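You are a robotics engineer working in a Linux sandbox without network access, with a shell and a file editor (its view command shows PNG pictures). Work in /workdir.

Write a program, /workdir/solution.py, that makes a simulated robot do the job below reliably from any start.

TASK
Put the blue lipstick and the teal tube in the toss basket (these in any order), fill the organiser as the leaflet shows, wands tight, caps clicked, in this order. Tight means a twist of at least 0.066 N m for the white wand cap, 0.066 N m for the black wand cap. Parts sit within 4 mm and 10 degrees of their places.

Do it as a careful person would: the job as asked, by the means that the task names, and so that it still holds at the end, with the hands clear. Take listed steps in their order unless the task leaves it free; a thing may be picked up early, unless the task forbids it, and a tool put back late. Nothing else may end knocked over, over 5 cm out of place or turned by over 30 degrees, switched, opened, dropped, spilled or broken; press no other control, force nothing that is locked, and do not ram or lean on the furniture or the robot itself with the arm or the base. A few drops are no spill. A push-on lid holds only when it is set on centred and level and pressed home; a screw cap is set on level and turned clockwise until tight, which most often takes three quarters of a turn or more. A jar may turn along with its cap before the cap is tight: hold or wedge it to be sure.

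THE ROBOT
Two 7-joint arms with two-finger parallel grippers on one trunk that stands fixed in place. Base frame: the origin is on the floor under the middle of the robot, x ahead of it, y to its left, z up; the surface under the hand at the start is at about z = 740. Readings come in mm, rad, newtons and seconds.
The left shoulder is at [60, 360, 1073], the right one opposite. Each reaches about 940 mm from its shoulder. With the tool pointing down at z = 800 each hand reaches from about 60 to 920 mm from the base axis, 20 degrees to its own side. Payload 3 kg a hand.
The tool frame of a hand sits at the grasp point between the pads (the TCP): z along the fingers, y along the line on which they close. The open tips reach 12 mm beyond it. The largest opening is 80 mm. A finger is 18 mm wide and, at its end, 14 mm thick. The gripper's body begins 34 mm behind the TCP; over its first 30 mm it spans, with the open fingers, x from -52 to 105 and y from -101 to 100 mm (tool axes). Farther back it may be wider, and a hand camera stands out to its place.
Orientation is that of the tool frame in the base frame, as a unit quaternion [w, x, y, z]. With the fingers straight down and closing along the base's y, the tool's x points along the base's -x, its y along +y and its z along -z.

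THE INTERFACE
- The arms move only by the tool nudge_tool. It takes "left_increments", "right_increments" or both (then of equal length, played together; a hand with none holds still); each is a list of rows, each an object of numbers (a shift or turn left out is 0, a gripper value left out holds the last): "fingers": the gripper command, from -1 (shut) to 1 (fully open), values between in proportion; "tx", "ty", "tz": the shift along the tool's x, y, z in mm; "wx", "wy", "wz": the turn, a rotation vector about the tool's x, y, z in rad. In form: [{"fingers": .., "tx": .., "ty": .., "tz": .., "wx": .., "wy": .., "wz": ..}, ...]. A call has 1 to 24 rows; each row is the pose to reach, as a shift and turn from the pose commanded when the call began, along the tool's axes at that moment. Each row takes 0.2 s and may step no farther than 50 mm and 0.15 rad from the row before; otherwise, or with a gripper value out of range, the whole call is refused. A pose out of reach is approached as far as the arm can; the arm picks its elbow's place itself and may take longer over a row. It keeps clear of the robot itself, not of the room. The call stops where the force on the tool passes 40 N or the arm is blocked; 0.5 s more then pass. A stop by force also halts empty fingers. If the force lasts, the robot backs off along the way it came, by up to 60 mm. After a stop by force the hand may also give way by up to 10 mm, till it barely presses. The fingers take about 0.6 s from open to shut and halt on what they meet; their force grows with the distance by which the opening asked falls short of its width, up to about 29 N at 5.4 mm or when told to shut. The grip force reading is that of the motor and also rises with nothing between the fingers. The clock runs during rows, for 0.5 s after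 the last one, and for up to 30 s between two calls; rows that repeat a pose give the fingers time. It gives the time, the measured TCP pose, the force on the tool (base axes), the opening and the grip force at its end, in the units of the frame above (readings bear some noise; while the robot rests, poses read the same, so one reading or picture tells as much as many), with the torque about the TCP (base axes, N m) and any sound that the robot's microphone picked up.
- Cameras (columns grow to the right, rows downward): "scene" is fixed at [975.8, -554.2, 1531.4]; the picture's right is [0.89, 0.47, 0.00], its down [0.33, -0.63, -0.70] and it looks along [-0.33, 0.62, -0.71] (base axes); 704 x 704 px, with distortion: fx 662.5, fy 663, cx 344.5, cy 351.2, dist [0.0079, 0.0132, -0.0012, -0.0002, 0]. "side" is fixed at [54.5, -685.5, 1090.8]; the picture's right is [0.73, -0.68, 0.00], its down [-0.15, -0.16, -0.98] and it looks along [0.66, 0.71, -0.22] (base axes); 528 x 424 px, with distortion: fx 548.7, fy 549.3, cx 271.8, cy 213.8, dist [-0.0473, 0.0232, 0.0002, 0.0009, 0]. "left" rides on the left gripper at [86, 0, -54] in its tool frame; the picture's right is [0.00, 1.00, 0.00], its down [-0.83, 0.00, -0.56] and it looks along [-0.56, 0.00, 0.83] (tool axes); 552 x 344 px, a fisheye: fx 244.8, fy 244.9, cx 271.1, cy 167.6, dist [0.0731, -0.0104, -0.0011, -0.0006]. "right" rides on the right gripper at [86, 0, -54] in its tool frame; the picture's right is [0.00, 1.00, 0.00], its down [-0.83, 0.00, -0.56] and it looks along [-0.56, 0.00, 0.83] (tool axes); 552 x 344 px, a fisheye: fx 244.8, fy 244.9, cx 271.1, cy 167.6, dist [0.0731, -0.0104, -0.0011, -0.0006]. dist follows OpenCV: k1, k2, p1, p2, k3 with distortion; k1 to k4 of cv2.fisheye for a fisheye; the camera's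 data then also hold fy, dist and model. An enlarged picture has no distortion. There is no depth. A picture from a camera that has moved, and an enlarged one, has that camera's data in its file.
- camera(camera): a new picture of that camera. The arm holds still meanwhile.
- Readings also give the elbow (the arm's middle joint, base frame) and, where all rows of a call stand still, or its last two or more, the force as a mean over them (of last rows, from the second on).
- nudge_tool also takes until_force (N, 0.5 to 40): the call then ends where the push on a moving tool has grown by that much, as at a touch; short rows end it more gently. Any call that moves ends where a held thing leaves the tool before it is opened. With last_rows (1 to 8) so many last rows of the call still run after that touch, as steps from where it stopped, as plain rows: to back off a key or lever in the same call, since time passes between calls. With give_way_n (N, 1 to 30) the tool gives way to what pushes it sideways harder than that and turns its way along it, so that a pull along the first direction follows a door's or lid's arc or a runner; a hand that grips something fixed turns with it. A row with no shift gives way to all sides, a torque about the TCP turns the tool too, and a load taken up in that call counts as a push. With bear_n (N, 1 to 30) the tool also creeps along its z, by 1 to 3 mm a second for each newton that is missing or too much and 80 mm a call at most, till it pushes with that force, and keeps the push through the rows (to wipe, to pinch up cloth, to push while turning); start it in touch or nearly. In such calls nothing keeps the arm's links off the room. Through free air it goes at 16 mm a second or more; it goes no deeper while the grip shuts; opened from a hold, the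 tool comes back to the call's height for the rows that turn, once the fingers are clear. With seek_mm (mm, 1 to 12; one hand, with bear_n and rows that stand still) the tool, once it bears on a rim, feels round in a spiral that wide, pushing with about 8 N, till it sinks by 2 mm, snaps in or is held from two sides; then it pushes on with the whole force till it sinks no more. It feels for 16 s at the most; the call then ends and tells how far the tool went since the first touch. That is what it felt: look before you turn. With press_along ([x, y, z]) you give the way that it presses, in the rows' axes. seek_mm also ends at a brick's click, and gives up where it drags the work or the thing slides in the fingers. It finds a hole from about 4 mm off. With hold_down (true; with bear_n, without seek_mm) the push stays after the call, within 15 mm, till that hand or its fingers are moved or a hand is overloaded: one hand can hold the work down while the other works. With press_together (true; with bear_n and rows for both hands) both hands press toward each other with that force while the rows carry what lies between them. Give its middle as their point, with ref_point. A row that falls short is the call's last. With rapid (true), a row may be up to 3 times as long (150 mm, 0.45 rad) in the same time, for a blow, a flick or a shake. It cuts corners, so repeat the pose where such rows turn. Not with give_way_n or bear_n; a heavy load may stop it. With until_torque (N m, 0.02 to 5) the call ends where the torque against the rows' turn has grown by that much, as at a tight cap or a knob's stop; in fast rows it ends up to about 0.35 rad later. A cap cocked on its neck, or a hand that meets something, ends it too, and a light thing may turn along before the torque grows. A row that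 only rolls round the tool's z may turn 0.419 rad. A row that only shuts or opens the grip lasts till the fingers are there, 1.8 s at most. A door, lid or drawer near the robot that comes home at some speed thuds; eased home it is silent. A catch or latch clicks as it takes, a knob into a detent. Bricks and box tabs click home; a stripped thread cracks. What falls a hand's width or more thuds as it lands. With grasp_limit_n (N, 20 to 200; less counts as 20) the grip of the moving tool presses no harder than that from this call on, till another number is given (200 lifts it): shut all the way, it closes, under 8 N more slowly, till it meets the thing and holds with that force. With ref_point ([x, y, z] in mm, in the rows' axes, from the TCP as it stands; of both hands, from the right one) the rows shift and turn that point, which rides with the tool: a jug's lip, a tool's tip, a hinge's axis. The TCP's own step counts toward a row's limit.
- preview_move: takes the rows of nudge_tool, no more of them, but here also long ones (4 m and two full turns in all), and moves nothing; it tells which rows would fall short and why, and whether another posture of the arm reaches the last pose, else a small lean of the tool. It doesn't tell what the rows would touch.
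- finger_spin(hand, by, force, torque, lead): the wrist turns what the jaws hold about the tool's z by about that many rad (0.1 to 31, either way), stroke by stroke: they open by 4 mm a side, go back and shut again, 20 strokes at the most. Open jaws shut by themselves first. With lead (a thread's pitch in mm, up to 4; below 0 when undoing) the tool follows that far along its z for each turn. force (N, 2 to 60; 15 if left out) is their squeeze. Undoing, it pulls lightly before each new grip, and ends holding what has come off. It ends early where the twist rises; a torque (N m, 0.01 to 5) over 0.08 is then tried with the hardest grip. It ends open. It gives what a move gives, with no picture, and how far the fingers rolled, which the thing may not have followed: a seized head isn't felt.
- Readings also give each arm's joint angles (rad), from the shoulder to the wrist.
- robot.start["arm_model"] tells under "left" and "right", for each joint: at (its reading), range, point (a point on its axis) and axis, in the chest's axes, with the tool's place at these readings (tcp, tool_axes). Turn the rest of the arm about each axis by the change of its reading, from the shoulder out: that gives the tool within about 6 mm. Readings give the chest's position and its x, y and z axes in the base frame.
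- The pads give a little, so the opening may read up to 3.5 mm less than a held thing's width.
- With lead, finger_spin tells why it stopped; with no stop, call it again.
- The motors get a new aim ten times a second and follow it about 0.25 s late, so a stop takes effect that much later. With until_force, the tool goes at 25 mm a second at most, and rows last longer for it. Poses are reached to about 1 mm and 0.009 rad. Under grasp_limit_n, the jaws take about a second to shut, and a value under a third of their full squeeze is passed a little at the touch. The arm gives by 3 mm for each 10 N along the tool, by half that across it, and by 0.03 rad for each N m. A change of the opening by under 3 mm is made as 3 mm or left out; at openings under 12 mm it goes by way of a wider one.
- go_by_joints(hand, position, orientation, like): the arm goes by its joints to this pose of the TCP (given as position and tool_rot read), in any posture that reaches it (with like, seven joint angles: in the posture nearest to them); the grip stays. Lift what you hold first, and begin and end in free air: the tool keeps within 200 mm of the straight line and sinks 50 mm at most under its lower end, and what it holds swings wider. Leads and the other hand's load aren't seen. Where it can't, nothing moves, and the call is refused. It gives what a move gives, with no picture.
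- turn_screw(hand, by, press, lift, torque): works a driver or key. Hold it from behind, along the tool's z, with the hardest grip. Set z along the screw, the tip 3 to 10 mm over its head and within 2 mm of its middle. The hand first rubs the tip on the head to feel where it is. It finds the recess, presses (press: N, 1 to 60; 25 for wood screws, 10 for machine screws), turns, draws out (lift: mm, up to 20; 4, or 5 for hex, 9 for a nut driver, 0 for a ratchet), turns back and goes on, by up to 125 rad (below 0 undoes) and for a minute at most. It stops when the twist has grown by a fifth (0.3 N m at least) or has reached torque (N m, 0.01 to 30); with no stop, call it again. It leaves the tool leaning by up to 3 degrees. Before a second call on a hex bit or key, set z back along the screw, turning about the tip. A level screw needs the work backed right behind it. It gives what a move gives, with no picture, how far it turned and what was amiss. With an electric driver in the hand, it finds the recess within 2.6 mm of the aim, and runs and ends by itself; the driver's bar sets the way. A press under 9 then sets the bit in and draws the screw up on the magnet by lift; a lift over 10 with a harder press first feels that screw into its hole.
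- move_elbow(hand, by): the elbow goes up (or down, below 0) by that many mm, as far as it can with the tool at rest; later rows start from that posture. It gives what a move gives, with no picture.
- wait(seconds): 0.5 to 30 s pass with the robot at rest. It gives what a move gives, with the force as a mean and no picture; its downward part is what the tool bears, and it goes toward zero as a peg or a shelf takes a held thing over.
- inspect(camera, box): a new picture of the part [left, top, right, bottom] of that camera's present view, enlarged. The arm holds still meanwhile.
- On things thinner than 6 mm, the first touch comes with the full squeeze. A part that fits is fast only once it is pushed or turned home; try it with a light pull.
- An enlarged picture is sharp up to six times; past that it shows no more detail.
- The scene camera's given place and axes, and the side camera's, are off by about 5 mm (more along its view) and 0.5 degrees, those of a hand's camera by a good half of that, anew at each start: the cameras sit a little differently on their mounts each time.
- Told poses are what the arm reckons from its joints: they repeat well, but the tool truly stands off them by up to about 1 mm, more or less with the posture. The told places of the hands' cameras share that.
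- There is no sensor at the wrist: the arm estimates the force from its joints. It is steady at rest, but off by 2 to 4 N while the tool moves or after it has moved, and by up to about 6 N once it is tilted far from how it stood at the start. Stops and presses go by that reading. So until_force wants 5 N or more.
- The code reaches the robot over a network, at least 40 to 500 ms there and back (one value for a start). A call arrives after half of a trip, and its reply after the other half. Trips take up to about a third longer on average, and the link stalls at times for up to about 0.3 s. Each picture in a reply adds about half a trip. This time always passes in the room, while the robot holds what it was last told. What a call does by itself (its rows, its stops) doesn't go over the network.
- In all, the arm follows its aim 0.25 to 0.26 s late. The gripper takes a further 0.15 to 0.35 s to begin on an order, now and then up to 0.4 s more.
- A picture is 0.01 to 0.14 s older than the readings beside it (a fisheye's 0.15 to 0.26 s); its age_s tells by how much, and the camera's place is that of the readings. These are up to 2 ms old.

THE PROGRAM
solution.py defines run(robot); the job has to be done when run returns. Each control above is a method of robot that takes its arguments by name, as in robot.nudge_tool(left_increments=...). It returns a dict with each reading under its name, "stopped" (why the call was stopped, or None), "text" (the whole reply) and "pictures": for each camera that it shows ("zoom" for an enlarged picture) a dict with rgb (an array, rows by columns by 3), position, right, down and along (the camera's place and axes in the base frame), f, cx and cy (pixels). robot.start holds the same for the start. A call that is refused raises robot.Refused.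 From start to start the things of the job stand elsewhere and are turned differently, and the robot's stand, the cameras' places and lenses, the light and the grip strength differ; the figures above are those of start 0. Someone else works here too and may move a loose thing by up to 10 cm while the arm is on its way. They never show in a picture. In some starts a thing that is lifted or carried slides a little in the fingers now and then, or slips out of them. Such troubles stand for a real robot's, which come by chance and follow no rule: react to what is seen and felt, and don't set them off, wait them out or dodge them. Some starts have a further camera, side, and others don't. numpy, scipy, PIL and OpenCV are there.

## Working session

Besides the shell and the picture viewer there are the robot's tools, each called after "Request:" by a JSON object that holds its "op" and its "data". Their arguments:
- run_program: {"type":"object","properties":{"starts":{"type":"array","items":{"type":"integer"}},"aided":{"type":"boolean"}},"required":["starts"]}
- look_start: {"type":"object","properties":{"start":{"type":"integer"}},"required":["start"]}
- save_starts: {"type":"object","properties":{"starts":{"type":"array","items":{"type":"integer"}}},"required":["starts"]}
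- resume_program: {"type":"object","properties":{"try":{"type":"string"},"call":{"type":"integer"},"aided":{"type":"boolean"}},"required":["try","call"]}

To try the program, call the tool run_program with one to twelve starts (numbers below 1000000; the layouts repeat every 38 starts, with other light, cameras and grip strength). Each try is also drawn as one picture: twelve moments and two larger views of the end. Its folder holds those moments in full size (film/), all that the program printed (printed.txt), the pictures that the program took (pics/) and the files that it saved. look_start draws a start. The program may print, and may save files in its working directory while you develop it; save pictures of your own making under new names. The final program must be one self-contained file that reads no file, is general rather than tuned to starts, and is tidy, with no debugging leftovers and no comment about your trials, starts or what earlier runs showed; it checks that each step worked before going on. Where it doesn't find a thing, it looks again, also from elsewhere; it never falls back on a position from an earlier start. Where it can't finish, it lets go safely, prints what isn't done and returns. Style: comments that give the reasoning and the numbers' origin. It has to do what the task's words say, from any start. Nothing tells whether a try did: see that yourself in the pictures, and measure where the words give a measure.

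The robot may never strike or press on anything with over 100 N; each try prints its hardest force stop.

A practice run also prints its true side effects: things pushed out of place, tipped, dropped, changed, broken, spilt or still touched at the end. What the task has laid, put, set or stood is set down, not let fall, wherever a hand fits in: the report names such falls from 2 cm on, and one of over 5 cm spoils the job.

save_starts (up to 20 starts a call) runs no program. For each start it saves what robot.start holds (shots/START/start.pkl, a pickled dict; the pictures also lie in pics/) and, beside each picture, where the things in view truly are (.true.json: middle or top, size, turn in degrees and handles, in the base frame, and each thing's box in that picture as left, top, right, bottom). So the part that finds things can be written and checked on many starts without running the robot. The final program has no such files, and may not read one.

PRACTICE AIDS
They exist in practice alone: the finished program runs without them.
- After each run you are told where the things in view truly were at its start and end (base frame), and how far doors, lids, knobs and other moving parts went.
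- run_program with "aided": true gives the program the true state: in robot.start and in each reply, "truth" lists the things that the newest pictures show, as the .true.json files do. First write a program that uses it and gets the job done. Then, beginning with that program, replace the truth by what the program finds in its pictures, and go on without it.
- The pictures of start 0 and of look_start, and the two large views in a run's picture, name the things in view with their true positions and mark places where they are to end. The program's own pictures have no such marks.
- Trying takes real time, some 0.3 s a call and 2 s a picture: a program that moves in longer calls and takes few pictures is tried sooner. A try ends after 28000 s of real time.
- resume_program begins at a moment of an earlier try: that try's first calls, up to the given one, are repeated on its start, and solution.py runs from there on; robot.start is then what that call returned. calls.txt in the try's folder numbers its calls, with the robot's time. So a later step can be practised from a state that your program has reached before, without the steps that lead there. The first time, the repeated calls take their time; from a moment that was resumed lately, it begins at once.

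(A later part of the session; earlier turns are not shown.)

```bash
cd /workdir && cat src/b_see.py
```

```text
# ----------------------------------------------------------------------------- pictures
# Colours as (lightness, red - green, blue - green), in natural logs of the ratio to the white
# table, which cancels the light and the camera's cast. The values are medians of the things.
COLOURS = {'red': (-1.0, 0.72, 0.06), 'pink': (-0.5, 0.46, 0.18), 'purple': (-0.7, 0.23, 0.33),
           'blue': (-1.0, -0.13, 0.48), 'teal': (-0.6, -0.47, 0.08), 'green': (-1.2, -0.21, -0.19),
           'gold': (-0.3, 0.10, -0.46), 'wood': (-0.62, 0.18, -0.31), 'orange': (-0.65, 0.45, -0.23),
           'brown': (-0.8, 0.21, -0.08), 'marble': (-0.15, 0.19, -0.03), 'bullet': (-0.9, 0.68, 0.06),
           'black': (-1.45, 0, 0), 'grey': (-0.8, 0, 0.02), 'silver': (-0.3, 0.03, -0.03),
           'white': (-0.3, 0.02, -0.03), 'table': (0, 0, 0)}
PALE = ('white', 'silver')  # these can't be told from the table


class View:
    """A picture of a hand camera. `tool` is the hand's (position, axes, gap) at that moment,
    `white` the table's colour in this camera, `mount` the correction of the camera's place."""

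    def __init__(self, picture, tool, white, mount):
        self.picture, self.tool, self.white = picture, tool, white
        self.rgb = picture['rgb'].astype(np.float32) / white.astype(np.float32)
        self.remount(mount)
        self.usable = self._usable()
        logs = np.log(cv2.GaussianBlur(self.rgb, (0, 0), 0.7) * 150 + 10)
        self.red, self.blue = logs[..., 0] - logs[..., 1], logs[..., 2] - logs[..., 1]
        # Exposure and shadows change, so lightness is counted from the table in this picture.
        light = logs.mean(2)
        neutral = (np.hypot(self.red, self.blue) < 0.1) & (self.usable > 0)
        self.light = light - (np.percentile(light[neutral], 65) if neutral.mean() > 0.15 else math.log(140))
        self.maps = {}

    def remount(self, mount):
        """`mount`: a shift (mm) and a turn (mrad) of the camera, in its own axes."""
        told = np.array([self.picture[key] for key in ('right', 'down', 'along')])
        self.eye = self.picture['position'] + mount[:3] @ told
        self.axes = Rotation.from_rotvec(mount[3:] / 1000).as_matrix() @ told

    def project(self, points):
        p, c = self.picture, (np.asarray(points, float) - self.eye) @ self.axes.T
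        if p.get('model') == 'fisheye':
            radius = np.hypot(c[..., 0], c[..., 1]) + 1e-9
            angle = np.minimum(np.arctan2(radius, c[..., 2]), 1.5)
            scale = angle * np.polyval([*p['dist'][::-1], 1], angle * angle) / radius
        else:
            scale = 1 / np.maximum(c[..., 2], 1e-3)
        return c[..., :2] * scale[..., None] * (p['f'], p.get('fy', p['f'])) + (p['cx'], p['cy'])

    def _usable(self):
        """1 where the picture shows the room: not the hand itself, nor the lens's dark rim."""
        rows, columns = self.rgb.shape[:2]
        mask = np.ones((rows, columns), np.uint8)
        position, axes, gap = self.tool
        lattice = np.array(list(itertools.product((0, 0.5, 1), repeat=3)))
        for low, high in hand_boxes(gap)[:7]:
            pixels = self.project(position + (low - 0.7 + lattice * (high - low + 1.4)) @ axes.T)
            cv2.fillConvexPoly(mask, cv2.convexHull(np.clip(pixels, -9999, 9999).astype(np.int32)), 0)
        if self.picture.get('model') == 'fisheye':
            v, u = np.ogrid[:rows, :columns]
            mask[np.hypot(u - self.picture['cx'], v - self.picture['cy']) > 1.08 * self.picture['f']] = 0
        return mask.astype(np.float32)

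    @staticmethod
    def read(image, pixels):
        """The image at these pixels, zero outside it."""
        flat = np.asarray(pixels, np.float32).reshape(-1, 2)
        padded = np.resize(flat, (-(-len(flat) // 512), 512, 2))  # remap wants a small rectangle
        values = cv2.remap(image, padded, None, cv2.INTER_LINEAR).reshape(-1, *image.shape[2:])
        return values[:len(flat)].reshape(pixels.shape[:-1] + image.shape[2:])

    def sample(self, image, points):
        return self.read(image, self.project(points))

    def shows(self, points):
        return self.sample(self.usable, points) > 0.99

    def colour(self, name):
        """How well each pixel matches a colour, 0 to 1. Shade, gloss and blur change lightness
        and saturation much more than hue, so the tolerance is narrow only across the hue."""
        if name not in self.maps:
            light, red, blue = COLOURS[name]
            strength, dl = math.hypot(red, blue), self.light - light
            if strength > 0.1:
                along = np.maximum((self.red * red + self.blue * blue) / strength, 0.01)
                across = (self.red * blue - self.blue * red) / strength
                spread = 0.02 + along * (0.3 if name == 'bullet' else 0.09)
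                miss = (np.log(along / strength) / 0.42) ** 2 + (across / spread) ** 2 + (dl / 0.35) ** 2
            else:
                dl = {'black': np.maximum(dl, 0), 'table': np.minimum(dl, 0)}.get(name, dl)
                spread = 0.05 if name in ('table', 'grey') else 0.1
                miss = ((self.red - red) ** 2 + (self.blue - blue) ** 2) / spread ** 2 + (dl / 0.33) ** 2
            self.maps[name] = np.exp(-miss / 2).astype(np.float32)
        return self.maps[name]

    def gold(self):
        """Yellowness, in which the organiser's frames stand out from both marble and holes."""
        if 'yellowness' not in self.maps:
            self.maps['yellowness'] = np.maximum(-self.blue, 0)
        return self.maps['yellowness']

    def profiles(self, points, tangents, reach, gold):
        """Edge strength (0 to 1) along the normal of each model edge, out to `reach` mm.
        Returns it with the pixels, the normals and the scale in pixels a mm."""
        pixels = self.project(points)
        along = unit(self.project(points + 0.1 * tangents) - pixels)
        normals = along[:, ::-1] * (1, -1)
        scale = self.picture['f'] / np.median(np.linalg.norm(points - self.eye, axis=1))
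        half, span = int(reach * scale) + 2, max(2, round(2 * scale)) if gold else 1
        line = pixels[:, None] + np.arange(-half - span, half + span + 1)[:, None] * normals[:, None]
        if 'smooth' not in self.maps:
            self.maps['smooth'] = cv2.GaussianBlur(self.rgb, (0, 0), 0.8)
        image = self.gold() if gold else self.maps['smooth']
        values = sum(self.read(image, line + aside * along[:, None]) for aside in (-1.5, 0, 1.5)) / 3
        before, after = values[:, :-2 * span], values[:, 2 * span:]
        if gold:  # the middle of a line 2 mm wide
            values = cv2.GaussianBlur(values, (0, 1), 0.6 * scale)
            strength = np.maximum(values[:, span:-span] - (before + after) / 2, 0) / 0.08
        else:  # a step, with a change of colour counting double since shadows have none
            grey = (after - before).mean(2)
            tint = ((after - before - grey[..., None]) ** 2).sum(2)
            strength = np.sqrt(grey ** 2 + 2 * tint) / (cv2.blur((before + after).mean(2) / 2, (9, 1)) + 0.3) / 0.06
        return strength / (1 + strength) * (self.read(self.usable, line[:, span:-span]) > 0.99), pixels, normals, scale


# ----------------------------------------------------------------------------- fitting edges
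Fit = namedtuple('Fit', 'body quality matches')
# How a fit may move a body. It searches the plane of the first two columns of `frame` and turns
# about the third; `slack` is the expected error of its 3 shifts (mm) and 3 turns (degrees).
Freedom = namedtuple('Freedom', 'frame pivot slack')


def visible_edges(view, body, others):
    points, tangents = body.edges(view.eye)
    keep = view.shows(points)
    for other in others:
        keep &= ~other.hides(points, view.eye)
    return points[keep], tangents[keep]


def edge_rates(view, points, pixels, normals, freedom):
    """How many pixels each edge moves along its normal for a mm, or a degree, of each freedom."""
    moves = [np.broadcast_to(axis, points.shape) for axis in freedom.frame.T]
    moves += [np.cross(axis, points - freedom.pivot) * math.pi / 180 for axis in freedom.frame.T]
    return np.stack([((view.project(points + 0.1 * m) - pixels) * normals).sum(1) * 10 for m in moves], 1)


def search_edges(views, body, others, freedom, reach):
    """The shift within `reach` that lays the most model edges on edges of the pictures."""
    steps = np.linspace(-reach, reach, 2 * int(min(reach / 0.4, 20)) + 1)
    shifts = np.array(list(itertools.product(steps, steps)))
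    total, count = np.zeros(len(shifts)), 0
    for view in views:
        points, tangents = visible_edges(view, body, others)
        if len(points) < 8:
            continue
        strength, pixels, normals, scale = view.profiles(points, tangents, 1.5 * reach + 1, body.name == 'organiser')
        strength = cv2.dilate(strength, np.ones((1, 2 * int(scale * (steps[1] - steps[0]) * 0.6) + 1)))
        strength -= strength.mean(1, keepdims=True)  # an edge in a busy place proves little
        offsets = edge_rates(view, points, pixels, normals, freedom)[:, :2] @ shifts.T
        index = np.clip(np.rint(offsets).astype(int) + strength.shape[1] // 2, 0, strength.shape[1] - 1)
        total += np.take_along_axis(strength, index, 1).sum(0)
        count += len(points)
    return total.max() / (count + 10), body.moved(freedom.frame[:, :2] @ shifts[total.argmax()])


def refine_edges(views, body, others, freedom, windows=(1.2, 0.8, 0.5, 0.4)):
    """Robust least squares on the nearest edges, in ever narrower windows (mm)."""
    done, fit = np.zeros(6), Fit(body, 0.0, [])
    for window in windows:
        rates, misses, weights, matches = [], [], [], []
        for view in views:
            points, tangents = visible_edges(view, body, others)
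            if len(points) < 8:
                continue
            strength, pixels, normals, scale = view.profiles(points, tangents, 2 * window, body.name == 'organiser')
            offsets = np.arange(1, strength.shape[1] - 1) - strength.shape[1] // 2
            before, at, after = strength[:, :-2], strength[:, 1:-1], strength[:, 2:]
            peaks = at * (at >= before) * (at > after) * np.exp(-(offsets / max(window * scale, 1.2)) ** 2 / 2)
            pick = np.arange(len(peaks)), peaks.argmax(1)
            bend = np.minimum(before[pick] - 2 * at[pick] + after[pick], -1e-6)
            found = offsets[pick[1]] + np.clip((before[pick] - after[pick]) / bend / 2, -0.5, 0.5)
            rates.append(edge_rates(view, points, pixels, normals, freedom) / scale)
            misses.append(found / scale)
            weights.append(np.clip(peaks[pick] * 2.5 - 0.5, 0, 1))
            matches.append((view, body.local(points), pixels + found[:, None] * normals, normals / scale, weights[-1]))
        if not rates:
            break
        rates, misses, weights = map(np.concatenate, (rates, misses, weights))
        prior, step = np.diag(1 / np.square(freedom.slack)), np.zeros(6)
        for _ in range(4):
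            w = weights / (1 + ((misses - rates @ step) / (window / 2)) ** 2) / 0.4 ** 2
            step = np.linalg.solve(rates.T @ (w[:, None] * rates) + prior, rates.T @ (w * misses) - prior @ done)
        done += step
        rotation = Rotation.from_rotvec(freedom.frame @ np.radians(step[3:])).as_matrix()
        body = body.moved(freedom.frame @ step[:3], rotation, freedom.pivot)
        fit = Fit(body, weights.sum() / (len(weights) + 10), matches)
    return fit


def fit_edges(views, body, others, freedom, reach, turns=(0,)):
    """Search, then refine. `quality` is the share of the model's edges that were found."""
    others = [o for o in others if o.name != body.name and np.linalg.norm(o.foot - body.foot) < 200]
    starts = [body.moved(rotation=turn(freedom.frame[:, 2], t), pivot=freedom.pivot) for t in turns]
    found = sorted((search_edges(views, start, others, freedom, reach) for start in starts), key=lambda f: -f[0])
    return max((refine_edges(views, start, others, freedom) for _, start in found[:2]), key=lambda f: f.quality)


def fit_held(view, load, others, pivot):
    """The grip tells a held thing's place better than a picture does along the camera's sight.
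    What it can't tell is how far the thing has slid along itself since, nor its lean of a degree
    or so towards one finger, so these are searched for; what is known already gets a head start."""
    others = [other for other in others if np.linalg.norm(other.foot - load.foot) < 200]
    freedom = Freedom(load.axes[:, [0, 2, 1]], pivot, (0.15, 0.5, 0.3, 0.3, 0.3, 0.3))

    def best(known, guesses):
        fits = [refine_edges([view], body, others, freedom, (0.8, 0.5)) for body in (known, *guesses)]
        return max(fits, key=lambda fit: fit.quality + 0.07 * (fit is fits[0]))

    slid = best(load, [load.moved(-slide * load.axes[:, 2]) for slide in range(-8, 17) if abs(slide) > 1]).body
    return best(slid, [slid.moved(rotation=turn(slid.axes[:, 0], lean), pivot=pivot) for lean in (-1, 1)])


def fit_resting(views, body, others, reach, spin=4):
    """For a thing that stands or lies at a known height, and may have turned by `spin`."""
    spin = min(spin, 16 if body.lying else body.kind.period / 2)
    turns = np.linspace(-spin, spin, 2 * math.ceil(spin / (4 if spin < 20 else 9)) + 1)
    slack = (20, 20, 0.001, 0.001, 0.001, 20 if spin else 0.001)
    return fit_edges(views, body, others, Freedom(np.eye(3), body.middle, slack), reach, turns)
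```

```bash
cd /workdir && cat src/c_find.py
```

```text
# ----------------------------------------------------------------------------- finding by colour
AREA = (330, 1030, -520, 700)  # the table as far as the hands reach: x from, to, y from, to
# The leaflet is an A3 sheet leaning back at 60 degrees. Its reddish drawings of the organiser
# cover these rectangles: across from, to (rightward from its middle), up from, to.
DRAWINGS = ((-192, -110, 36, 68), (-90, 43, 30, 84), (58, 196, 34, 108), (-194, -105, 178, 212),
            (-88, -6, 176, 208), (14, 96, 176, 208), (114, 196, 176, 208))
LEAFLET_UP = np.array([0.5, 0, 0.866])


def likeness(views, name, feet, axis=Z):
    """For each of the feet, how much the pictures look as if that thing were there with its z
    along `axis`, 0 to 1: its colour bands must be where they belong, and stop at its outline."""
    kind = KINDS[name]
    first, last = kind.bands[0], kind.bands[-1]
    total, weight = np.zeros(len(feet)), np.zeros(len(feet))
    for view in views:
        sight = view.eye - (feet + 30 * axis)
        facing = unit(sight - np.outer(sight @ axis, axis))
        aside = np.cross(axis, facing)
        match, shown = 0, np.ones(len(feet), bool)
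        for height, radius, colour in kind.bands:
            pixels = view.project(feet + height * axis + radius * facing)
            match += np.log(0.04 + view.read(view.colour(colour), pixels))
            shown &= view.read(view.usable, pixels) > 0.99
        match = np.exp(match / len(kind.bands)) - 0.04
        beyond = [(first[2], (first[0] + 10) * axis + side * 15 * aside) for side in (-1, 1)]
        beyond += [(first[2], -8 * axis + 13 * facing), (last[2], (kind.parts[-1].z1 + 8) * axis - 13 * facing)]
        for colour, offset in beyond:
            if colour not in PALE:
                match *= 1 - 0.6 * view.sample(view.colour(colour), feet + offset)
        # A view counts for more when it is near and shows the thing from the side.
        worth = shown * (unit(sight) * facing).sum(1) * (300 / np.linalg.norm(sight, axis=1)) ** 2
        total += worth * match
        weight += worth
    return total / (weight + 0.2)


def looks_like(views, body):
    return likeness(views, body.name, body.foot[None], body.axes[:, 2])[0]


def blend(views, image_of, points):
    """The mean over the views that show each point, the near ones counting for more."""
    total = weight = 0
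    for view in views:
        pixels = view.project(points)
        worth = view.read(view.usable, pixels) * (300 / np.linalg.norm(points - view.eye, axis=-1)) ** 3
        total, weight = total + worth * view.read(image_of(view), pixels), weight + worth
    return total / (weight + 0.03)


def nearest(views, point, count=4):
    """The views that show the point from closest."""
    return sorted(views, key=lambda view: (not view.shows(point), np.linalg.norm(view.eye - point)))[:count]


def top_pattern(name, u, v):
    """Where a big thing's top has its colour, and the regions where it must not."""
    half = KINDS[name].parts[0].head
    out = np.maximum(abs(u) - half[0], abs(v) - half[1])
    around = (out > 5) & (out < 14)
    if name == 'organiser':
        cell = np.min([np.maximum(abs(u - x), abs(v - y)) for x, y in CELLS.values()], 0)
        return (out < -1) & (cell > 15), [cell < 11, around]
    return (out < -1) & (out > -12), [around]


def find_big(views, name, colour, count):
    """The `count` best places for the organiser, the basket or the stand, as (score, body),
    by matching its top in the plane at its height."""
    grid = table_grid(np.arange(AREA[0] - 100, AREA[1] + 100, 3.0), np.arange(AREA[2] - 100, AREA[3] + 100, 3.0),
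                      KINDS[name].parts[0].z1)
    image = blend(views, lambda view: view.colour(colour), grid).astype(np.float32)
    offsets = table_grid(*[np.arange(-120, 121, 3.0)] * 2) * (1, 1, 0)
    yaws, scores = np.arange(0, 180, 5), []
    for yaw in yaws:
        inside, outsides = top_pattern(name, *(offsets @ turn(Z, yaw)).transpose(2, 0, 1)[:2])
        pattern = inside / inside.sum() - sum(o / o.sum() for o in outsides) / len(outsides)
        scores.append(cv2.filter2D(image, -1, pattern.astype(np.float32), borderType=cv2.BORDER_CONSTANT))
    best, found = np.max(scores, 0), []
    for _ in range(count):
        at = np.unravel_index(best.argmax(), best.shape)
        yaw = yaws[np.argmax([score[at] for score in scores])]
        found.append((best[at], Body(name, (*grid[at][:2], TABLE), turn(Z, yaw))))
        best[np.linalg.norm(grid - grid[at], axis=-1) < 50] = -1
    return found


def fit_big(views, name, colour, known, contents):
    """The organiser or the basket: the best by its edges of the likely places and the known one.
    The organiser's ends look alike, so it is taken to have turned by less than a quarter."""
    guesses = [body for _, body in find_big(views, name, colour, 3)]
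    if known:
        guesses = [known] + [resting(name, body.foot, known.yaw + wrap(body.yaw - known.yaw, 180)) for body in guesses]
    fits = [fit_resting(nearest(views, body.foot), body, contents, 9) for body in guesses]
    return max(fits, key=lambda fit: fit.quality)


def facing_front(views, organiser):
    """The cells look the same from both sides; the gold word KEEP marks the front."""
    flipped = organiser.moved(rotation=turn(Z, 180), pivot=organiser.point((0, 3, 0)))
    word = np.array([(x, y, 30) for x in range(-18, 19) for y in range(-46, -37)], float)
    return max((organiser, flipped), key=lambda body: blend(views, View.gold, body.point(word)).mean())


def find_leaflet(views):
    """The leaflet as (middle of its foot, axes), by sweeping its plane through the pictures."""
    across, up = np.arange(-AREA[3], -AREA[2], 6.0), np.arange(8, 225, 8.0)
    u, v = np.meshgrid(np.arange(-222, 223, 6.0), up, indexing='ij')
    pattern = sum((u > a) & (u < b) & (v > c) & (v < d) for a, b, c, d in DRAWINGS).astype(np.float32)
    reddish = {view: np.clip(view.red / 0.12, 0, 1) for view in views}

    def match(x, yaw):
        axes = turn(Z, yaw)
        points = (x, 0, TABLE) - across[:, None, None] * axes[:, 1] + up[:, None] * (axes @ LEAFLET_UP)
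        image = blend(views, reddish.get, points).astype(np.float32)
        scores = cv2.matchTemplate(image, pattern, cv2.TM_CCOEFF_NORMED)[:, 0]
        return scores.max(), x, yaw, (x, 0, TABLE) - (across[scores.argmax()] + 222) * axes[:, 1]

    _, x, _, _ = max(match(x, 0) for x in range(700, 1080, 10))
    _, _, yaw, foot = max(match(x + dx, yaw) for dx in range(-15, 16, 3) for yaw in range(-4, 5))
    return foot, turn(Z, yaw)


def leaflet_points(foot, axes):
    """Its face and the sides of its easel, set proud by the sweep's error of 4 mm and 2 degrees."""
    face = [u * Y + v * LEAFLET_UP for u in range(-216, 217, 12) for v in range(0, 301, 12)]
    sides = [(0.5 * v, u, h) for u in (-216, 216) for v in range(0, 301, 30) for h in np.arange(0, 0.866 * v, 20)]
    points = np.array(face + sides)
    return foot + (points - (4 + 0.03 * abs(points[:, 1:2])) * X) @ axes.T


def under_leaflet(leaflet, points, margin):
    local = (points - leaflet[0]) @ leaflet[1]
    return (local[..., 0] > -margin) & (abs(local[..., 1]) < 216 + margin)


def bare_share(views, points):
    """In what share of the views one sees bare table top through each point."""
    def bare(view):
        if 'bare' not in view.maps:
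            view.maps['bare'] = cv2.erode((view.colour('table') > 0.25).astype(np.float32), np.ones((3, 3)))
        return view.maps['bare']
    return blend(views, bare, points)


def covered(views, grid, leaflet):
    """Where on the grid something hides the table: beyond its front edge, and not the leaflet."""
    bare = bare_share(views, grid + 8 * Z) > 0.55
    return ~bare & (np.cumsum(bare, 0) > 3) & ~under_leaflet(leaflet, grid, 5), bare


def find_clutter(views, known, leaflet):
    """What else stands about, as points on its hull, and the spots where the table is clear.
    Where the table is hidden something stands, no higher than where the pictures see past it."""
    grid = table_grid(np.arange(AREA[0], AREA[1] + 30, 10.0), np.arange(AREA[2], AREA[3] + 100, 10.0))
    taken, bare = covered(views, grid, leaflet)
    taken &= ~under_leaflet(leaflet, grid, 25)
    for body in known:
        taken &= body.distance(grid + 15 * Z) > 25
    taken = cv2.morphologyEx(taken.astype(np.uint8), cv2.MORPH_OPEN, np.ones((2, 2))) > 0
    levels = np.arange(15, 280, 15.0)
    solid = np.zeros(taken.shape + levels.shape, bool)
    solid[taken] = np.cumsum(bare_share(views, grid[taken][:, None] + levels[:, None] * Z) > 0.4, 1) == 0
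    core = np.all([np.roll(solid, s, axis) for axis, s in ((0, 1), (0, -1), (1, 1), (1, -1), (2, -1))], 0)
    clear = cv2.erode((bare & ~under_leaflet(leaflet, grid, 0)).astype(np.uint8), np.ones((9, 9)), borderValue=0) > 0
    return (grid[:, :, None] + levels[:, None] * Z)[solid & ~core], grid[clear]


def open_places(views, known, leaflet):
    """Where on the table a small thing could be: not bare, and not taken by a known thing."""
    feet = table_grid(np.arange(*AREA[:2], 3.0), np.arange(*AREA[2:], 3.0))
    feet = feet[covered(views, feet, leaflet)[0]]
    for body in known:
        feet = feet[body.distance(feet + 12 * Z) > 8]
    return feet


def find_standing(views, names, feet, wrong=()):
    """Gives each name its best place, as {name: (score, body)}. The surest goes first, and no
    two share a place; `wrong` are bodies that a close look has refuted."""
    scores, found = {name: likeness(views, name, feet) for name in names}, {}
    for body in wrong:
        if body.name in scores:
            scores[body.name] *= np.linalg.norm(feet - body.foot, axis=1) > 25
    while scores and len(feet):
        name = max(scores, key=lambda n: scores[n].max())
        score = scores.pop(name)
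        apart = np.linalg.norm(feet - feet[score.argmax()], axis=1)
        peak = np.maximum(score - 0.7 * score.max(), 0) * (apart < 12) + 1e-9 * (apart == 0)
        found[name] = score.max(), Body(name, peak @ feet / peak.sum())
        for other in scores.values():
            other *= apart > 18
    return found


def find_lying(views, name, places):
    """The likeliest ways, as (score, body), in which the thing lies across one of the places."""
    found, middle = [], np.mean([band[0] for band in KINDS[name].bands])
    for yaw in range(0, 360, 10):
        axis = turn(Z, yaw) @ X
        feet = places + GIRTH * Z - middle * axis
        score = likeness(views, name, feet, axis)
        found.append((score.max(), resting(name, feet[score.argmax()], yaw, lying=True)))
    return sorted(found, key=lambda f: -f[0])


def area_in_basket(view, name, basket):
    """How many square mm of the basket's floor show the thing's colour."""
    floor = basket.point([(x, y, 12) for x in range(-56, 57, 2) for y in range(-33, 34, 2)])
    return 4 * (view.sample(view.colour(KINDS[name].bands[0][2]) * view.usable, floor) > 0.3).sum()


def fit_stand(views, stand, others, reach):
    """Fits the stand by its own edges; the quality also counts the two wands in their holes."""
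    wands = [wand_in(stand, name) for name in WANDS]
    fit = fit_resting(views, stand, others + wands, reach)
    caps = [fit_resting(views, wand_in(fit.body, name), [fit.body] + wands, 3) for name in WANDS]
    return fit._replace(quality=math.prod(f.quality for f in caps + [fit]) ** (1 / 3))


def find_stand(views, near):
    """The fit of the wand stand. A black cap over wood marks one end, and the wood tells
    which way it runs from there. Other things have these colours too, so places close to the
    point `near` are tried first, and the edges decide."""
    def wood(points):
        return blend(views, lambda view: view.colour('wood'), points)

    feet = table_grid(np.arange(*AREA[:2], 3.0), np.arange(*AREA[2:], 3.0)).reshape(-1, 3)
    score = likeness(views, 'black wand cap', feet + 12 * Z) * wood(feet + 25 * Z)
    score /= 1 + (np.linalg.norm(feet - near, axis=1) / 300) ** 2
    inside = [(x, y, z) for x in (-33, -11, 11, 33) for y in (-12, 12) for z in (15, 45)]
    found = []
    for _ in range(3):
        end = feet[score.argmax()]
        score *= np.linalg.norm(feet - end, axis=1) > 50
        stands = [Body('stand', end + (x, y, 0) - turn(Z, yaw) @ (22.5 * X), turn(Z, yaw))
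                  for yaw in range(0, 360, 6) for x in (-6, 0, 6) for y in (-6, 0, 6)]
        stand = stands[wood(np.array([s.point(inside) for s in stands])).mean(1).argmax()]
        found.append(fit_stand(nearest(views, end), stand, [], 9))
    return max(found, key=lambda f: f.quality)


def wand_in(stand, name):
    return Body(name, stand.point(WAND_HOLES[name]), stand.axes)


def calibrate(views, organiser):
    """The mount of one camera from its pictures of the organiser, taken at different yaws: only
    the true mount lets all of them agree on where the organiser is. Returns (mount, organiser)."""
    matches = []
    for view in views:
        loose = Freedom(np.eye(3), organiser.point((0, 0, 30)), (20, 20, 10, 1, 1, 10))
        starts = [fit_edges([view], organiser.moved(lift * Z), [], loose, 16, (-4, 0, 4)) for lift in (-6, 0, 6)]
        fit = refine_edges([view], max(starts, key=lambda f: f.quality).body, [], loose)
        if fit.quality < 0.3:
            raise Trouble('the organiser is not clear in a calibration picture')
        matches += fit.matches

    def placed(x):
        return organiser.moved((x[6], x[7], 0), turn(Z, x[8]))

    def misses(x):
        result = [x[:3] / 6, x[3:6] / 10]  # the mounts are off by some mm and some mrad
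        for view, points, pixels, normals, weights in matches:
            view.remount(x[:6])
            result.append(((view.project(placed(x).point(points)) - pixels) * normals).sum(1) * weights / 0.3)
        return np.concatenate(result)

    solution = least_squares(misses, np.zeros(9), loss='soft_l1')
    if np.percentile(abs(solution.fun[6:]), 80) > 1.5:
        raise Trouble('the calibration pictures disagree about the organiser')
    return solution.x[:6], placed(solution.x)
```

```bash
cd /workdir && cat src/d_arm.py
```

```text
# ----------------------------------------------------------------------------- the arms
# The fingers point down. `yaw` turns the hand about the vertical (at 0 the camera is on the
# robot's side and the fingers close along y); it is not wrapped, as the wrist can't turn
# endlessly. `tilt` leans the fingers away from the camera's side, about the line they close on.
class Pose(namedtuple('Pose', 'position yaw tilt')):
    def axes(self):
        return turn(Z, self.yaw) @ np.diag([-1.0, 1, -1]) @ turn(Y, -self.tilt)

    def shifted(self, shift):
        return Pose(self.position + shift, self.yaw, self.tilt)

    def at_height(self, z):
        return self.shifted((z - self.position[2]) * Z)

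    def apart(self, other):
        """In mm, with a degree counted as one."""
        return np.linalg.norm(other.position - self.position) + math.hypot(other.yaw - self.yaw, other.tilt - self.tilt)

    def towards(self, other, step=45, angle=7.5):
        """Poses on the way to the other; the steps keep under a row's 50 mm and 0.15 rad."""
        count = max(1, math.ceil(max(np.linalg.norm(other.position - self.position) / step,
                                     math.hypot(other.yaw - self.yaw, other.tilt - self.tilt) / angle)))
        return [Pose(*(a + (b - a) * i / count for a, b in zip(self, other))) for i in range(1, count + 1)]


def holding(held, foot, yaw, lying=False):
    """The pose at this yaw that has the held thing (a body in tool axes) upright, or lying, at `foot`."""
    up = held.axes[:, 2]
    pose = Pose(foot, yaw, wrap(math.degrees(math.atan2(-up[0], -up[2])) - 90 * lying, 180))
    return pose.shifted(-pose.axes @ held.foot)


def in_hand(name, grip, tilt, ahead=0.0):
    """A thing in tool axes, held at the height `grip` so that it is upright at that tilt. The pads
    reach past the TCP, so a tilted hand can also take a thing whose axis is a little `ahead`."""
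    axes = Pose(None, 0, tilt).axes.T
    return Body(name, axes @ (ahead * X - grip * Z), axes)


class Arm:
    """One arm with its hand and its camera."""
    STRETCH = 712  # shoulder to wrist: 719 by the arm's model, less a margin from the straight elbow

    def __init__(self, robot, hand):
        self.robot, self.hand, self.side = robot, hand, 1 if hand == 'left' else -1
        start = robot.start
        self.shoulder = start['chest position'] + np.array(start['arm_model'][hand]['point'][0]) @ start['chest axes']
        self.home = Pose(np.array([330, 500 * self.side, 1030.0]), 0, 0)  # out of the other's way
        self.pose, self.clicked = Pose(None, 0.0, 0.0), False
        self.held = None  # the thing in the fingers, as a body in tool axes
        self.read(start)
        self.first_joints = self.joints
        self.mount, self.white = np.zeros(6), np.full(3, 150)
        self.lens = self.view(start['pictures'][hand])

    def read(self, reply):
        w, *xyz = reply[f'{self.hand}_tool_rot']
        self.axes = Rotation.from_quat([*xyz, w]).as_matrix()
        self.gap = reply[f'{self.hand}_finger_gap']
        yaw = self.pose.yaw + wrap(bearing(self.axes[:, 1]) - 90 - self.pose.yaw)
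        tilt = math.degrees(math.atan2(-self.axes[2, 0], -self.axes[2, 2]))
        self.pose = Pose(np.array(reply[f'{self.hand}_position'], float), yaw, tilt)
        self.joints = [float(angle) for angle in reply[f'{self.hand}_joint angles']]
        self.force = reply[f'{self.hand}_ft_force'][2]  # its vertical part
        self.clicked |= 'snap' in reply['text']
        if self.held and (self.gap < 2 or 'left the tool' in (reply['stopped'] or '')):
            name, self.held = self.held.name, None
            raise Trouble(f'the {name} slipped out of the fingers')
        return reply

    def winding(self):
        """Over many moves the elbow wanders sideways: the arm's lengthwise joints wind up (rad)."""
        return max(abs(self.joints[2]), abs(self.joints[4]))

    def unwind(self):
        """At home, where the hand is free to swing, it takes up a posture like its first."""
        *xyz, w = Rotation.from_matrix(self.home.axes).as_quat().tolist()
        return self.read(self.robot.go_by_joints(hand=self.hand, position=self.home.position.tolist(),
                                                 orientation=[w, *xyz], like=self.first_joints))

    def stretch(self, pose):
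        """The wrist is 207 behind the TCP and 88 off the tool's axis, towards the shoulder."""
        line = pose.position - self.shoulder
        along = line @ pose.axes[:, 2]
        return math.hypot(along - 207, math.sqrt(max(line @ line - along ** 2, 0)) - 88)

    def twist(self, pose):
        """How far the last joint is from the middle of its range, which is 164 degrees either
        way. That middle lies 45 degrees inward of the way the arm points."""
        return pose.yaw - bearing(pose.position - self.shoulder) + 45 * self.side

    def leeway(self, pose):
        """How much farther it could go: outwards, and across towards the other hand at its home."""
        return min(self.STRETCH - self.stretch(pose), 270 + self.side * pose.position[1])

    def reaches(self, pose):
        return abs(self.twist(pose)) < 158 and self.stretch(pose) > 260 and self.leeway(pose) > 0

    def send(self, shifts, turns, **options):
        """Shifts (base axes) and turns (tool axes) are counted from the measured pose, so each
        move also takes out what the one before it missed."""
        rows = [dict(zip(('tx', 'ty', 'tz', 'wx', 'wy', 'wz'), map(float, (*shift @ self.axes, *rotation))))
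                for shift, rotation in zip(shifts, turns)]
        return self.read(self.robot.nudge_tool(**{f'{self.hand}_increments': rows}, **options))

    def relative(self, start, poses, **options):
        """Moves as from `start` through the poses. Counted from a pose that it was sent to, the
        arm doesn't press ever harder against a thing that keeps it from getting there."""
        return self.send([p.position - start.position for p in poses],
                         [Rotation.from_matrix(start.axes.T @ p.axes).as_rotvec() for p in poses], **options)

    def follow(self, poses, **options):
        """Goes through the poses, in calls of at most 24 rows and less than half a turn."""
        while True:
            poses = self.pose.towards(poses[0]) + poses[1:]
            rows = list(itertools.takewhile(lambda p: abs(p.yaw - self.pose.yaw) < 165, poses[:24]))
            reply = self.send([p.position - self.pose.position for p in rows],
                              [Rotation.from_matrix(self.axes.T @ p.axes).as_rotvec() for p in rows], **options)
            if reply['stopped']:
                raise Trouble(f"a move was stopped: {reply['stopped']}")
            if self.pose.apart(rows[-1]) > 6:
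                self.settle()
                if self.pose.apart(rows[-1]) > 6:
                    raise Trouble(f'the {self.hand} arm fell short of a pose')
            poses = poses[len(rows):]
            if not poses:
                return

    def go(self, pose, step=45, angle=7.5, **options):
        self.follow(self.pose.towards(pose, step, angle), **options)

    def slide(self, shift, step, **options):
        """A straight move that leaves the orientation alone."""
        count = min(24, int(np.linalg.norm(shift) / step) + 1)
        return self.send([shift * (i + 1) / count for i in range(count)], np.zeros((count, 3)), **options)

    def rise_to(self, z):
        if self.slide(max(z - self.pose.position[2], 1) * Z, 10)['stopped']:
            raise Trouble(f'the {self.hand} hand is held back')

    def set_gap(self, gap, **options):
        rows = [{'fingers': min(gap, 80) / 40 - 1}, {}, {}]
        return self.read(self.robot.nudge_tool(**{f'{self.hand}_increments': rows}, **options))

    def settle(self):
        """A picture is older than the pose told with it, so the arm must have come to rest."""
        for _ in range(8):
            before = self.pose.position
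            reply = self.read(self.robot.wait(seconds=0.5))
            if np.linalg.norm(self.pose.position - before) < 0.25:
                break
        return reply

    def view(self, picture):
        return View(picture, (self.pose.position, self.axes, self.gap), self.white, self.mount)

    def look(self):
        self.settle()
        return self.view(self.robot.camera(camera=self.hand)['pictures'][self.hand])

    def zoom(self, points, margin=12):
        """An enlarged picture of the points; a box under a sixth of the picture adds no detail."""
        self.settle()
        self.lens.remount(self.mount)
        pixels = self.lens.project(self.lens.tool[0] + (points - self.pose.position) @ self.axes @ self.lens.tool[1].T)
        size = np.array(self.lens.rgb.shape[1::-1])
        pixels = np.clip(pixels, 0, size)
        half = int(np.clip(np.ptp(pixels, axis=0).max() / 2 + margin, size[0] / 12, size[1] / 2 - 1))
        u, v = np.clip((pixels.min(0) + pixels.max(0)) / 2, half, size - half).astype(int).tolist()
        box = [u - half, v - half, u + half, v + half]
        return self.view(self.robot.inspect(camera=self.hand, box=box)['pictures']['zoom'])

    def load(self):
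        """The held thing in the base frame."""
        return Body(self.held.name, self.pose.position + self.axes @ self.held.foot, self.axes @ self.held.axes)

    def grasp(self, body):
        """Notes a thing that the jaws have shut on, and tells whether they are on its flats. They
        centre it, and in that case have turned it square. The pads give by up to 2.5 mm."""
        up, foot = body.axes[:, 2] @ self.axes, (body.foot - self.pose.position) @ self.axes
        grip, square = -foot @ up, abs(self.gap - body.kind.width) < 2.5
        axes = Pose(None, 0, math.degrees(math.atan2(-up[0], -up[2]))).axes.T if square else self.axes.T @ body.axes
        self.held = Body(body.name, (foot + grip * up) * (1, 0, 1) - grip * axes[:, 2], axes)
        return square

    def hold(self, body):
        self.held = Body(body.name, (body.foot - self.pose.position) @ self.axes, self.axes.T @ body.axes)
```

```bash
cd /workdir && cat src/e_plan.py
```

```text
# ----------------------------------------------------------------------------- planning
# Where a thing is to go: the name of what takes it (None for the table), the place of its
# foot, its yaw (None if any will do), the height of its foot as it enters, and whether it lies.
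Goal = namedtuple('Goal', 'base foot yaw entry lying', defaults=[False])
Plan = namedtuple('Plan', 'cost arm pose')
NO_PLAN = Plan(math.inf, None, None)
TILTS = (0, 5, 10, -10, 15, 20, -20, 25, -25, 30, -30, 35, -35, 40, -40, 47, -47)
HARD = 8                      # a plan that costs more than this is worth clearing the way for
EYE = np.array([86, 0, -54])  # the hand camera in tool axes
RELEASE = 5                   # the fingers open this much wider than the thing to let it go
REGRIP = 8                    # and this much to come down on a wand between its neighbours
SEAT = 15.7                   # a wand's tip over its bottle's foot, when set on but not screwed
PULL = 46                     # the organiser may be moved by up to 50 mm
SCREW_GRIP = 84               # high on the cap, so that only the fingers' slim ends pass its neighbours


def cheapest(plans):
    return min((NO_PLAN, *plans), key=lambda plan: plan.cost)


def opening(body, pose):
    """The gap that clears by 5 mm a side what of the thing passes between the fingers."""
    local = (body.skin - pose.position) @ turn(Z, pose.yaw)
    return 2 * abs(local[abs(local[:, 0]) < 16, 1]).max() + 10


def depths(pose, boxes):
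    """The height of the lowest corner of each box (tool axes), counted from the TCP."""
    return np.minimum(boxes[:, 0] * pose.axes[2], boxes[:, 1] * pose.axes[2]).sum(1)


def clearances(pose, boxes, points):
    """The distance of each box from the points and from the table."""
    low = depths(pose, boxes) + pose.position[2]
    points = points[points[:, 2] > low.min() - 30]
    local = (points - pose.position) @ pose.axes
    local = local[((local > boxes[:, 0].min(0) - 30) & (local < boxes[:, 1].max(0) + 30)).all(1), None]
    out = np.maximum(boxes[:, 0] - local, local - boxes[:, 1])
    distance = np.sqrt((np.maximum(out, 0) ** 2).sum(2)) + np.minimum(out.max(2), 0)
    return np.minimum(distance.min(0, initial=30), low - TABLE)


class Room:
    """What is known of the table, and the choice of poses and ways on it."""

    def __init__(self, arms):
        self.arms = arms
        self.things = {}  # name: body, for all that is not in a hand
        self.bases = {}   # name: the name of what it stands in or on
        self.holes = {}   # wand: the goal that puts it back in the stand
        self.leaflet = None
        self.sheet = self.clutter = self.clear = np.zeros((0, 3))

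    def update(self, body):
        """Notes a thing's new place; what stands in or on it goes along."""
        old, self.things[body.name] = self.things.get(body.name), body
        for name in self.contents(body.name):
            self.update(self.things[name].moved(body.foot - old.foot, turn(Z, body.yaw - old.yaw), old.foot))

    def contents(self, name):
        return [part for part, base in self.bases.items() if base == name]

    def forget(self, name):
        self.things.pop(name, None)
        self.bases.pop(name, None)

    def without(self, *names):
        """A copy to plan in."""
        room = copy.copy(self)
        room.things = {body.name: body for body in self.others(*names)}
        return room

    def loose(self):
        """The names of the things that are on the bare table."""
        return [name for name in ORDER if name in self.things and name not in self.bases]

    def others(self, *names):
        return [body for body in self.things.values() if body.name not in names]

    def obstacles(self, *names):
        return np.vstack([self.sheet] + [body.skin for body in self.others(*names)])

    def goal(self, name, base):
        body = self.things[base]
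        top = body.foot[2] + body.height
        if base == 'basket':
            return Goal(base, body.point((48 * TOSS.index(name) - 24, 0, 2)), None, top)
        if base == 'organiser':
            return Goal(base, body.point((*CELLS[name], CELL_FLOOR)), body.yaw if KINDS[name].period else None, top)
        if name in WANDS:  # square to the row, so that the jaws later open between the rows
            return Goal(base, body.point(SEAT * Z), self.things['organiser'].yaw, top)
        case, sleeve, _ = body.kind.parts
        return Goal(base, body.point(case.z1 * Z), None, body.foot[2] + sleeve.z1)

    def cost(self, arm, pose, gap, points, watched):
        """Infinite if the pose is out of reach or the hand would touch something; else it grows
        as clearance and reach run short, or if the camera's sight of `watched` is blocked.
        The hand comes straight down, so only its lowest pose needs to be checked."""
        if not (arm.reaches(pose) and arm.reaches(pose.shifted(110 * Z))):
            return math.inf
        boxes = hand_boxes(gap)
        room = clearances(pose, boxes, points)
        fingers, rest = room[:6].min(), room[6:].min()
        if fingers < 0.5 or rest < 2.5:
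            return math.inf
        sight = pose.position + pose.axes @ EYE + 35 * Z - watched
        along = np.clip((points - watched) @ sight / (sight @ sight), 0.1, 1)
        blocked = np.linalg.norm(points - watched - along[:, None] * sight, axis=1).min(initial=6) < 6
        clutter = clearances(pose, boxes, self.clutter).min()  # its hull is too big, so it only counts against
        return (2 * math.exp(-fingers / 3) + 3 * math.exp(-rest / 6) + 2 * math.exp(-max(clutter, -10) / 10)
                + 1.5 * math.exp(-arm.leeway(pose) / 20) + 0.5 * blocked
                + abs(pose.tilt) / 100 + (arm.twist(pose) / 180) ** 4)

    def nearby(self, point, *names):
        points = self.obstacles(*names)
        return points[np.linalg.norm((points - point)[:, :2], axis=1) < 260]

    def best_pick(self, arm, body, held, limit):
        """A thing with flats is best taken on them, and a lying one straight across, but may be
        taken up to `limit` degrees askew. The tube is round enough to be taken from any side."""
        points, plans = self.nearby(body.foot, body.name), []
        grip = -held.foot @ held.axes[:, 2] * Z
        for t in np.arange(-360, 361, 9):
            pose = holding(held, body.foot, body.yaw + t, body.lying)
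            if body.lying:
                skew = abs(wrap(bearing(pose.axes @ held.axes[:, 2]) - body.yaw))
                pose = pose.shifted(body.point(grip) - pose.position - pose.axes @ held.point(grip))
            else:
                skew = min(abs(wrap(t, body.kind.period)), 25 if body.kind.period == 180 else 45) if body.kind.period else 0
            if skew <= limit:
                cost = self.cost(arm, pose, opening(body, pose), points, body.point(0.6 * body.height * Z))
                plans.append(Plan(cost + min(1.5 * (skew / 15) ** 2, 1 + skew / 30), arm, pose))
        return cheapest(plans)

    def best_place(self, arm, held, goal):
        points, watched = self.nearby(goal.foot, held.name), np.r_[goal.foot[:2], goal.entry + 12]
        if goal.yaw is None:  # the steps include those square to the rows, between which the hand just fits
            yaws = self.things['organiser'].yaw % 10 + np.arange(-270, 270, 10)
        else:
            yaws = goal.yaw + np.arange(-360, 361, 90)
        poses = [holding(held, goal.foot, yaw, goal.lying) for yaw in yaws]
        if goal.lying:
            poses = [pose for pose in poses if abs(wrap(bearing(pose.axes @ held.axes[:, 2]) - goal.yaw)) < 45]
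        return cheapest(Plan(self.cost(arm, pose, held.kind.width + RELEASE, points, watched), arm, pose) for pose in poses)

    @staticmethod
    def ways_to_hold(body, goal):
        """As (cost, the thing in tool axes). A lying thing is righted by swinging the hand from one
        side of the vertical to the other; `ahead` keeps the fingertips off the table then."""
        if goal.lying:
            for share, side, tilt in itertools.product((0.5, 0.25, 0.75), (1, -1), range(-40, 41, 10)):
                part = max(body.kind.parts, key=lambda part: (part.z1 - part.z0) * part.foot[0])
                ahead = 4.5 + abs(tilt) / 10
                yield abs(share - 0.5), in_hand(body.name, part.z0 + share * (part.z1 - part.z0), 90 * side + tilt, ahead * side)
            return
        for rank, grip in enumerate(body.kind.grips):
            if body.lying:
                yield from ((0.3 * rank ** 2, in_hand(body.name, grip, tilt, 8)) for tilt in (43, 40, 50))
            else:
                for ahead, tilt in itertools.product((0, 7), TILTS):
                    if tilt >= -20 or goal.base in (None, 'basket'):  # else it hides its own foot and the hole
                        yield 0.3 * rank ** 2 + ahead / 7, in_hand(body.name, grip, tilt, ahead * tilt / 45)
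        if body.name in WANDS.values() and not body.lying and not goal.base:
            for tilt in range(0, 41, 2):  # by the neck, with the pads' lowest corner just over the shoulder
                yield 2.5, in_hand(body.name, 58.7 + 12 * math.cos(math.radians(tilt)) + 9 * math.sin(math.radians(tilt)), tilt)

    def best_grip(self, body, goal):
        """The pick that costs least together with the placing it leads to."""
        best = NO_PLAN
        for (cost, held), arm in itertools.product(sorted(self.ways_to_hold(body, goal), key=lambda w: w[0]), self.arms):
            if cost < best.cost:
                cost += self.best_place(arm, held, goal).cost
            if cost < best.cost:
                pick = self.best_pick(arm, body, held, 46 if goal.lying else 1 if body.lying else 25 if goal.base else 45)
                best = cheapest([best, pick._replace(cost=pick.cost + cost)])
        return best

    def route(self, name):
        """The next leg for a thing, as (goal, grip) with the cost of all legs. It goes by way of a
        resting place where one grip doesn't suit both ends, or one arm doesn't reach both. A thing
        that lies where it can't be righted is first laid elsewhere, with its head towards the robot."""
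        body, goal = self.things[name], self.goal(name, BASES[name])
        legs = [(goal, self.best_grip(body, goal))]
        if legs[0][1].cost > 3 and self.bases.get(name) != 'stand':
            rest = self.resting_place(name)
            first = self.best_grip(body, rest)
            second = self.best_grip(resting(name, rest.foot, rest.yaw or 0), goal)
            legs.append((rest, first._replace(cost=first.cost + second.cost + 1)))
        if body.lying and min(plan.cost for _, plan in legs) > 7:
            turned, first = self.aside(name)
            legs.append((turned, first._replace(cost=first.cost + 5)))
        return min(legs, key=lambda leg: leg[1].cost)

    def aside(self, name):
        """The leg that takes a thing to a free spot as it is, standing or lying."""
        body, spot = self.things[name], self.free_spot(name)
        goal = spot._replace(foot=spot.foot + (20, 0, GIRTH), yaw=180, lying=True) if body.lying else spot
        return goal, self.best_grip(body, goal)

    def best_stroke(self, cap, last):
        """Where to begin a clockwise sweep about a wand's axis, and its angle: half a turn if the
        hand is clear and in reach all the way, else a quarter. 10 degrees are kept to turn back.
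        The jaws are open only at its ends, where they should not face a neighbour, since those
        stand a mm off. The arm that came `last` is preferred."""
        points, best = self.nearby(cap.foot, cap.name, WANDS[cap.name]), (NO_PLAN, 0)
        for sweep, tilt, arm, yaw in itertools.product((180, 90), (0, 10, 20, 30, 40), self.arms,
                                                       cap.yaw + np.arange(-360, 361, 90)):
            held, cost = in_hand(cap.name, SCREW_GRIP, tilt), 0
            extra = 180 / sweep + (arm is not last) / 2 + abs(wrap(yaw - self.things['organiser'].yaw, 180)) / 90
            for t in range(-10, sweep + 1, 10):
                if cost < best[0].cost:
                    pose = holding(held, cap.foot, yaw - t)
                    gap = cap.kind.width + {0: REGRIP, sweep: RELEASE}.get(t, 0)
                    cost = max(cost, self.cost(arm, pose, gap, points, pose.position + 50 * Z) + extra)
            if cost < best[0].cost:
                best = Plan(cost, arm, holding(held, cap.foot, yaw)), sweep
        return best

    def best_hook(self):
        """How to drag the empty organiser towards the robot, as (plan, gap, shift). A finger dips
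        8 mm into each of two cells, near the line of the pull so that it doesn't turn. A finger of
        18 mm fits a cell of 21 at up to 10 degrees of tilt."""
        organiser, best = self.things['organiser'], (NO_PLAN, 0, None)
        points = self.nearby(organiser.foot, 'organiser')
        cells = [organiser.point((*cell, organiser.height - 4)) for cell in CELLS.values()]
        pairs = [(a, b) for a, b in itertools.combinations(cells, 2) if np.linalg.norm(b - a) < 50]
        for aside in (0, -30, 30):
            way = turn(Z, aside) @ -X
            if (organiser.moved(PULL * way).distance(points) < np.minimum(organiser.distance(points), 8)).any():
                continue
            for (a, b), arm, tilt, t in itertools.product(pairs, self.arms, (0, 5, 10), range(-270, 271, 180)):
                pose = Pose((a + b) / 2, bearing(b - a) + t, tilt)
                pose, gap = pose.shifted(-8 * pose.axes[:, 2]), np.linalg.norm(b - a) - 14
                cost = abs(aside) / 15 + tilt / 10 + abs(np.cross(way, pose.position - organiser.foot)[2]) / 30
                if cost < best[0].cost:
                    cost += max(self.cost(arm, pose.shifted(s * PULL * way), gap, points, pose.position) for s in (0, 0.5, 1))
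                if cost < best[0].cost:
                    best = Plan(cost, arm, pose), gap, PULL * way
        return best

    def rehearsal(self):
        """For each step: the name, the goal, and the room as it will be when its turn comes."""
        room = self.without()
        for name in ORDER:
            goal = room.goal(name, BASES[name])
            yield name, goal, room
            room.things[name] = resting(name, goal.foot, goal.yaw or 0)

    def organiser_is_awkward(self):
        """Whether, where it stands, some step would leave the hands little room or reach."""
        for name, goal, room in self.without(*LOOSE).rehearsal():
            placed = resting(name, goal.foot, goal.yaw or 0)
            costs = (cost + room.best_place(arm, held, goal).cost for cost, held in self.ways_to_hold(placed, goal) for arm in self.arms)
            if name not in TOSS and all(cost > 3 for cost in costs):
                return True
            if name in WANDS and room.best_stroke(placed, None)[0].cost > 5:
                return True
        return False

    def hemmed_in(self):
        """The things that will be much harder to take once the steps before them are done."""
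        names = []
        for name, goal, room in self.rehearsal():
            if name in self.loose() and (later := room.route(name)[1].cost) > 4:
                spot, now = self.aside(name)
                if now.cost + room.best_grip(resting(name, spot.foot, 0), goal).cost + 2 < later:
                    names.append(name)
        return names

    def blockers(self, cost_of, name):
        """The fewest loose things without which a move on `name` is no longer hard, from the front.
        `cost_of` gives that move's cost in a room."""
        if cost_of(self) < HARD:
            return []
        names = [other for other in self.loose() if other != name]
        bearable = max(HARD, cost_of(self.without(*names)) + 2)
        for other in sorted(names, key=lambda n: -np.linalg.norm(self.things[n].foot - self.things[name].foot)):
            if cost_of(self.without(*set(names) - {other})) <= bearable:
                names.remove(other)
        return sorted(names, key=lambda n: self.things[n].foot[0])

    def lookouts(self, body):
        """Poses, above everything, from which a hand camera sees the thing from close: the best
        first, and each from another side."""
        watched, points = body.middle, self.nearby(body.foot, body.name)
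        arms = sorted(self.arms, key=lambda arm: np.linalg.norm(arm.shoulder - body.foot))
        poses = [Pose(watched, yaw, tilt) for yaw in range(-180, 181, 30) for tilt in (0, 20, 35)]
        poses = [pose.shifted(pose.axes[:, 2] * (TABLE + 150 - watched[2]) / pose.axes[2, 2]) for pose in poses]
        plans = [Plan(self.cost(arm, pose, 40, points, watched) + arms.index(arm), arm, pose) for arm in arms for pose in poses]
        while (best := cheapest(plans)).arm:
            yield best
            plans = [plan for plan in plans if abs(wrap(plan.pose.yaw - best.pose.yaw)) > 50]

    def free_spot(self, name):
        """A goal on the open table, within easy reach of both arms."""
        points = np.vstack([self.obstacles(name)[::4], self.clutter])
        spots = self.clear[::3]
        room = cKDTree(points[:, :2]).query(spots[:, :2])[0]
        reach = np.max([np.linalg.norm((spots - arm.shoulder)[:, :2], axis=1) for arm in self.arms], 0)
        if not len(spots) or room.max() < 45:
            raise Trouble('there is no free spot on the table')
        return Goal(None, spots[np.argmax(np.minimum(room, 120) - 0.3 * reach)], None, TABLE)

    def resting_place(self, name):
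        return self.holes[name] if name in WANDS else self.free_spot(name)

    def way(self, arm, goal):
        """Poses up, across and down: as low as passes all that is known by 20 mm and any small thing
        that has been moved unseen, and drawn back towards the shoulder if there is no room to turn
        the hand where it is."""
        boxes, start = hand_boxes(arm.gap), arm.pose
        if arm.held:
            boxes = np.vstack([boxes, [[arm.held.skin.min(0), arm.held.skin.max(0)]]])
        points, lowest = self.obstacles(), max(start.position[2], goal.position[2])
        if start.at_height(0).apart(goal.at_height(0)) < 10:
            return start.towards(goal.at_height(lowest)) + goal.at_height(lowest).towards(goal)  # a mere correction
        lowest = max(lowest, TABLE + 105 - min(depths(pose, boxes).min() for pose in (start, goal)))
        best = -math.inf, None
        for back, rise in sorted(itertools.product((0, 60, 140), range(0, 200, 25)), key=sum):
            ends = [pose.at_height(lowest + rise) for pose in (start, goal)]
            drawn = [pose.shifted(back * unit((arm.shoulder - pose.position) * (1, 1, 0))) for pose in ends]
            corners = [ends[0], *drawn, ends[1]] if back else ends
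            across = [pose for a, b in zip(corners, corners[1:]) for pose in a.towards(b, 20, 10)]
            room = min(20, 3 * (arm.STRETCH + 14 - max(map(arm.stretch, across))))
            for pose in across:
                if room > best[0]:
                    room = min(room, clearances(pose, boxes, points).min(),
                               max(8, clearances(pose, boxes, self.clutter).min()))
            if room > best[0]:
                best = room, [start, *corners, goal]
            if room >= 20:
                break
        if best[0] < 3:
            raise Trouble('there is no clear way for the hand')
        # The arm cuts corners, so each is held for one more row.
        return [pose for a, b in zip(best[1], best[1][1:]) for pose in a.towards(b) + [b]]
```

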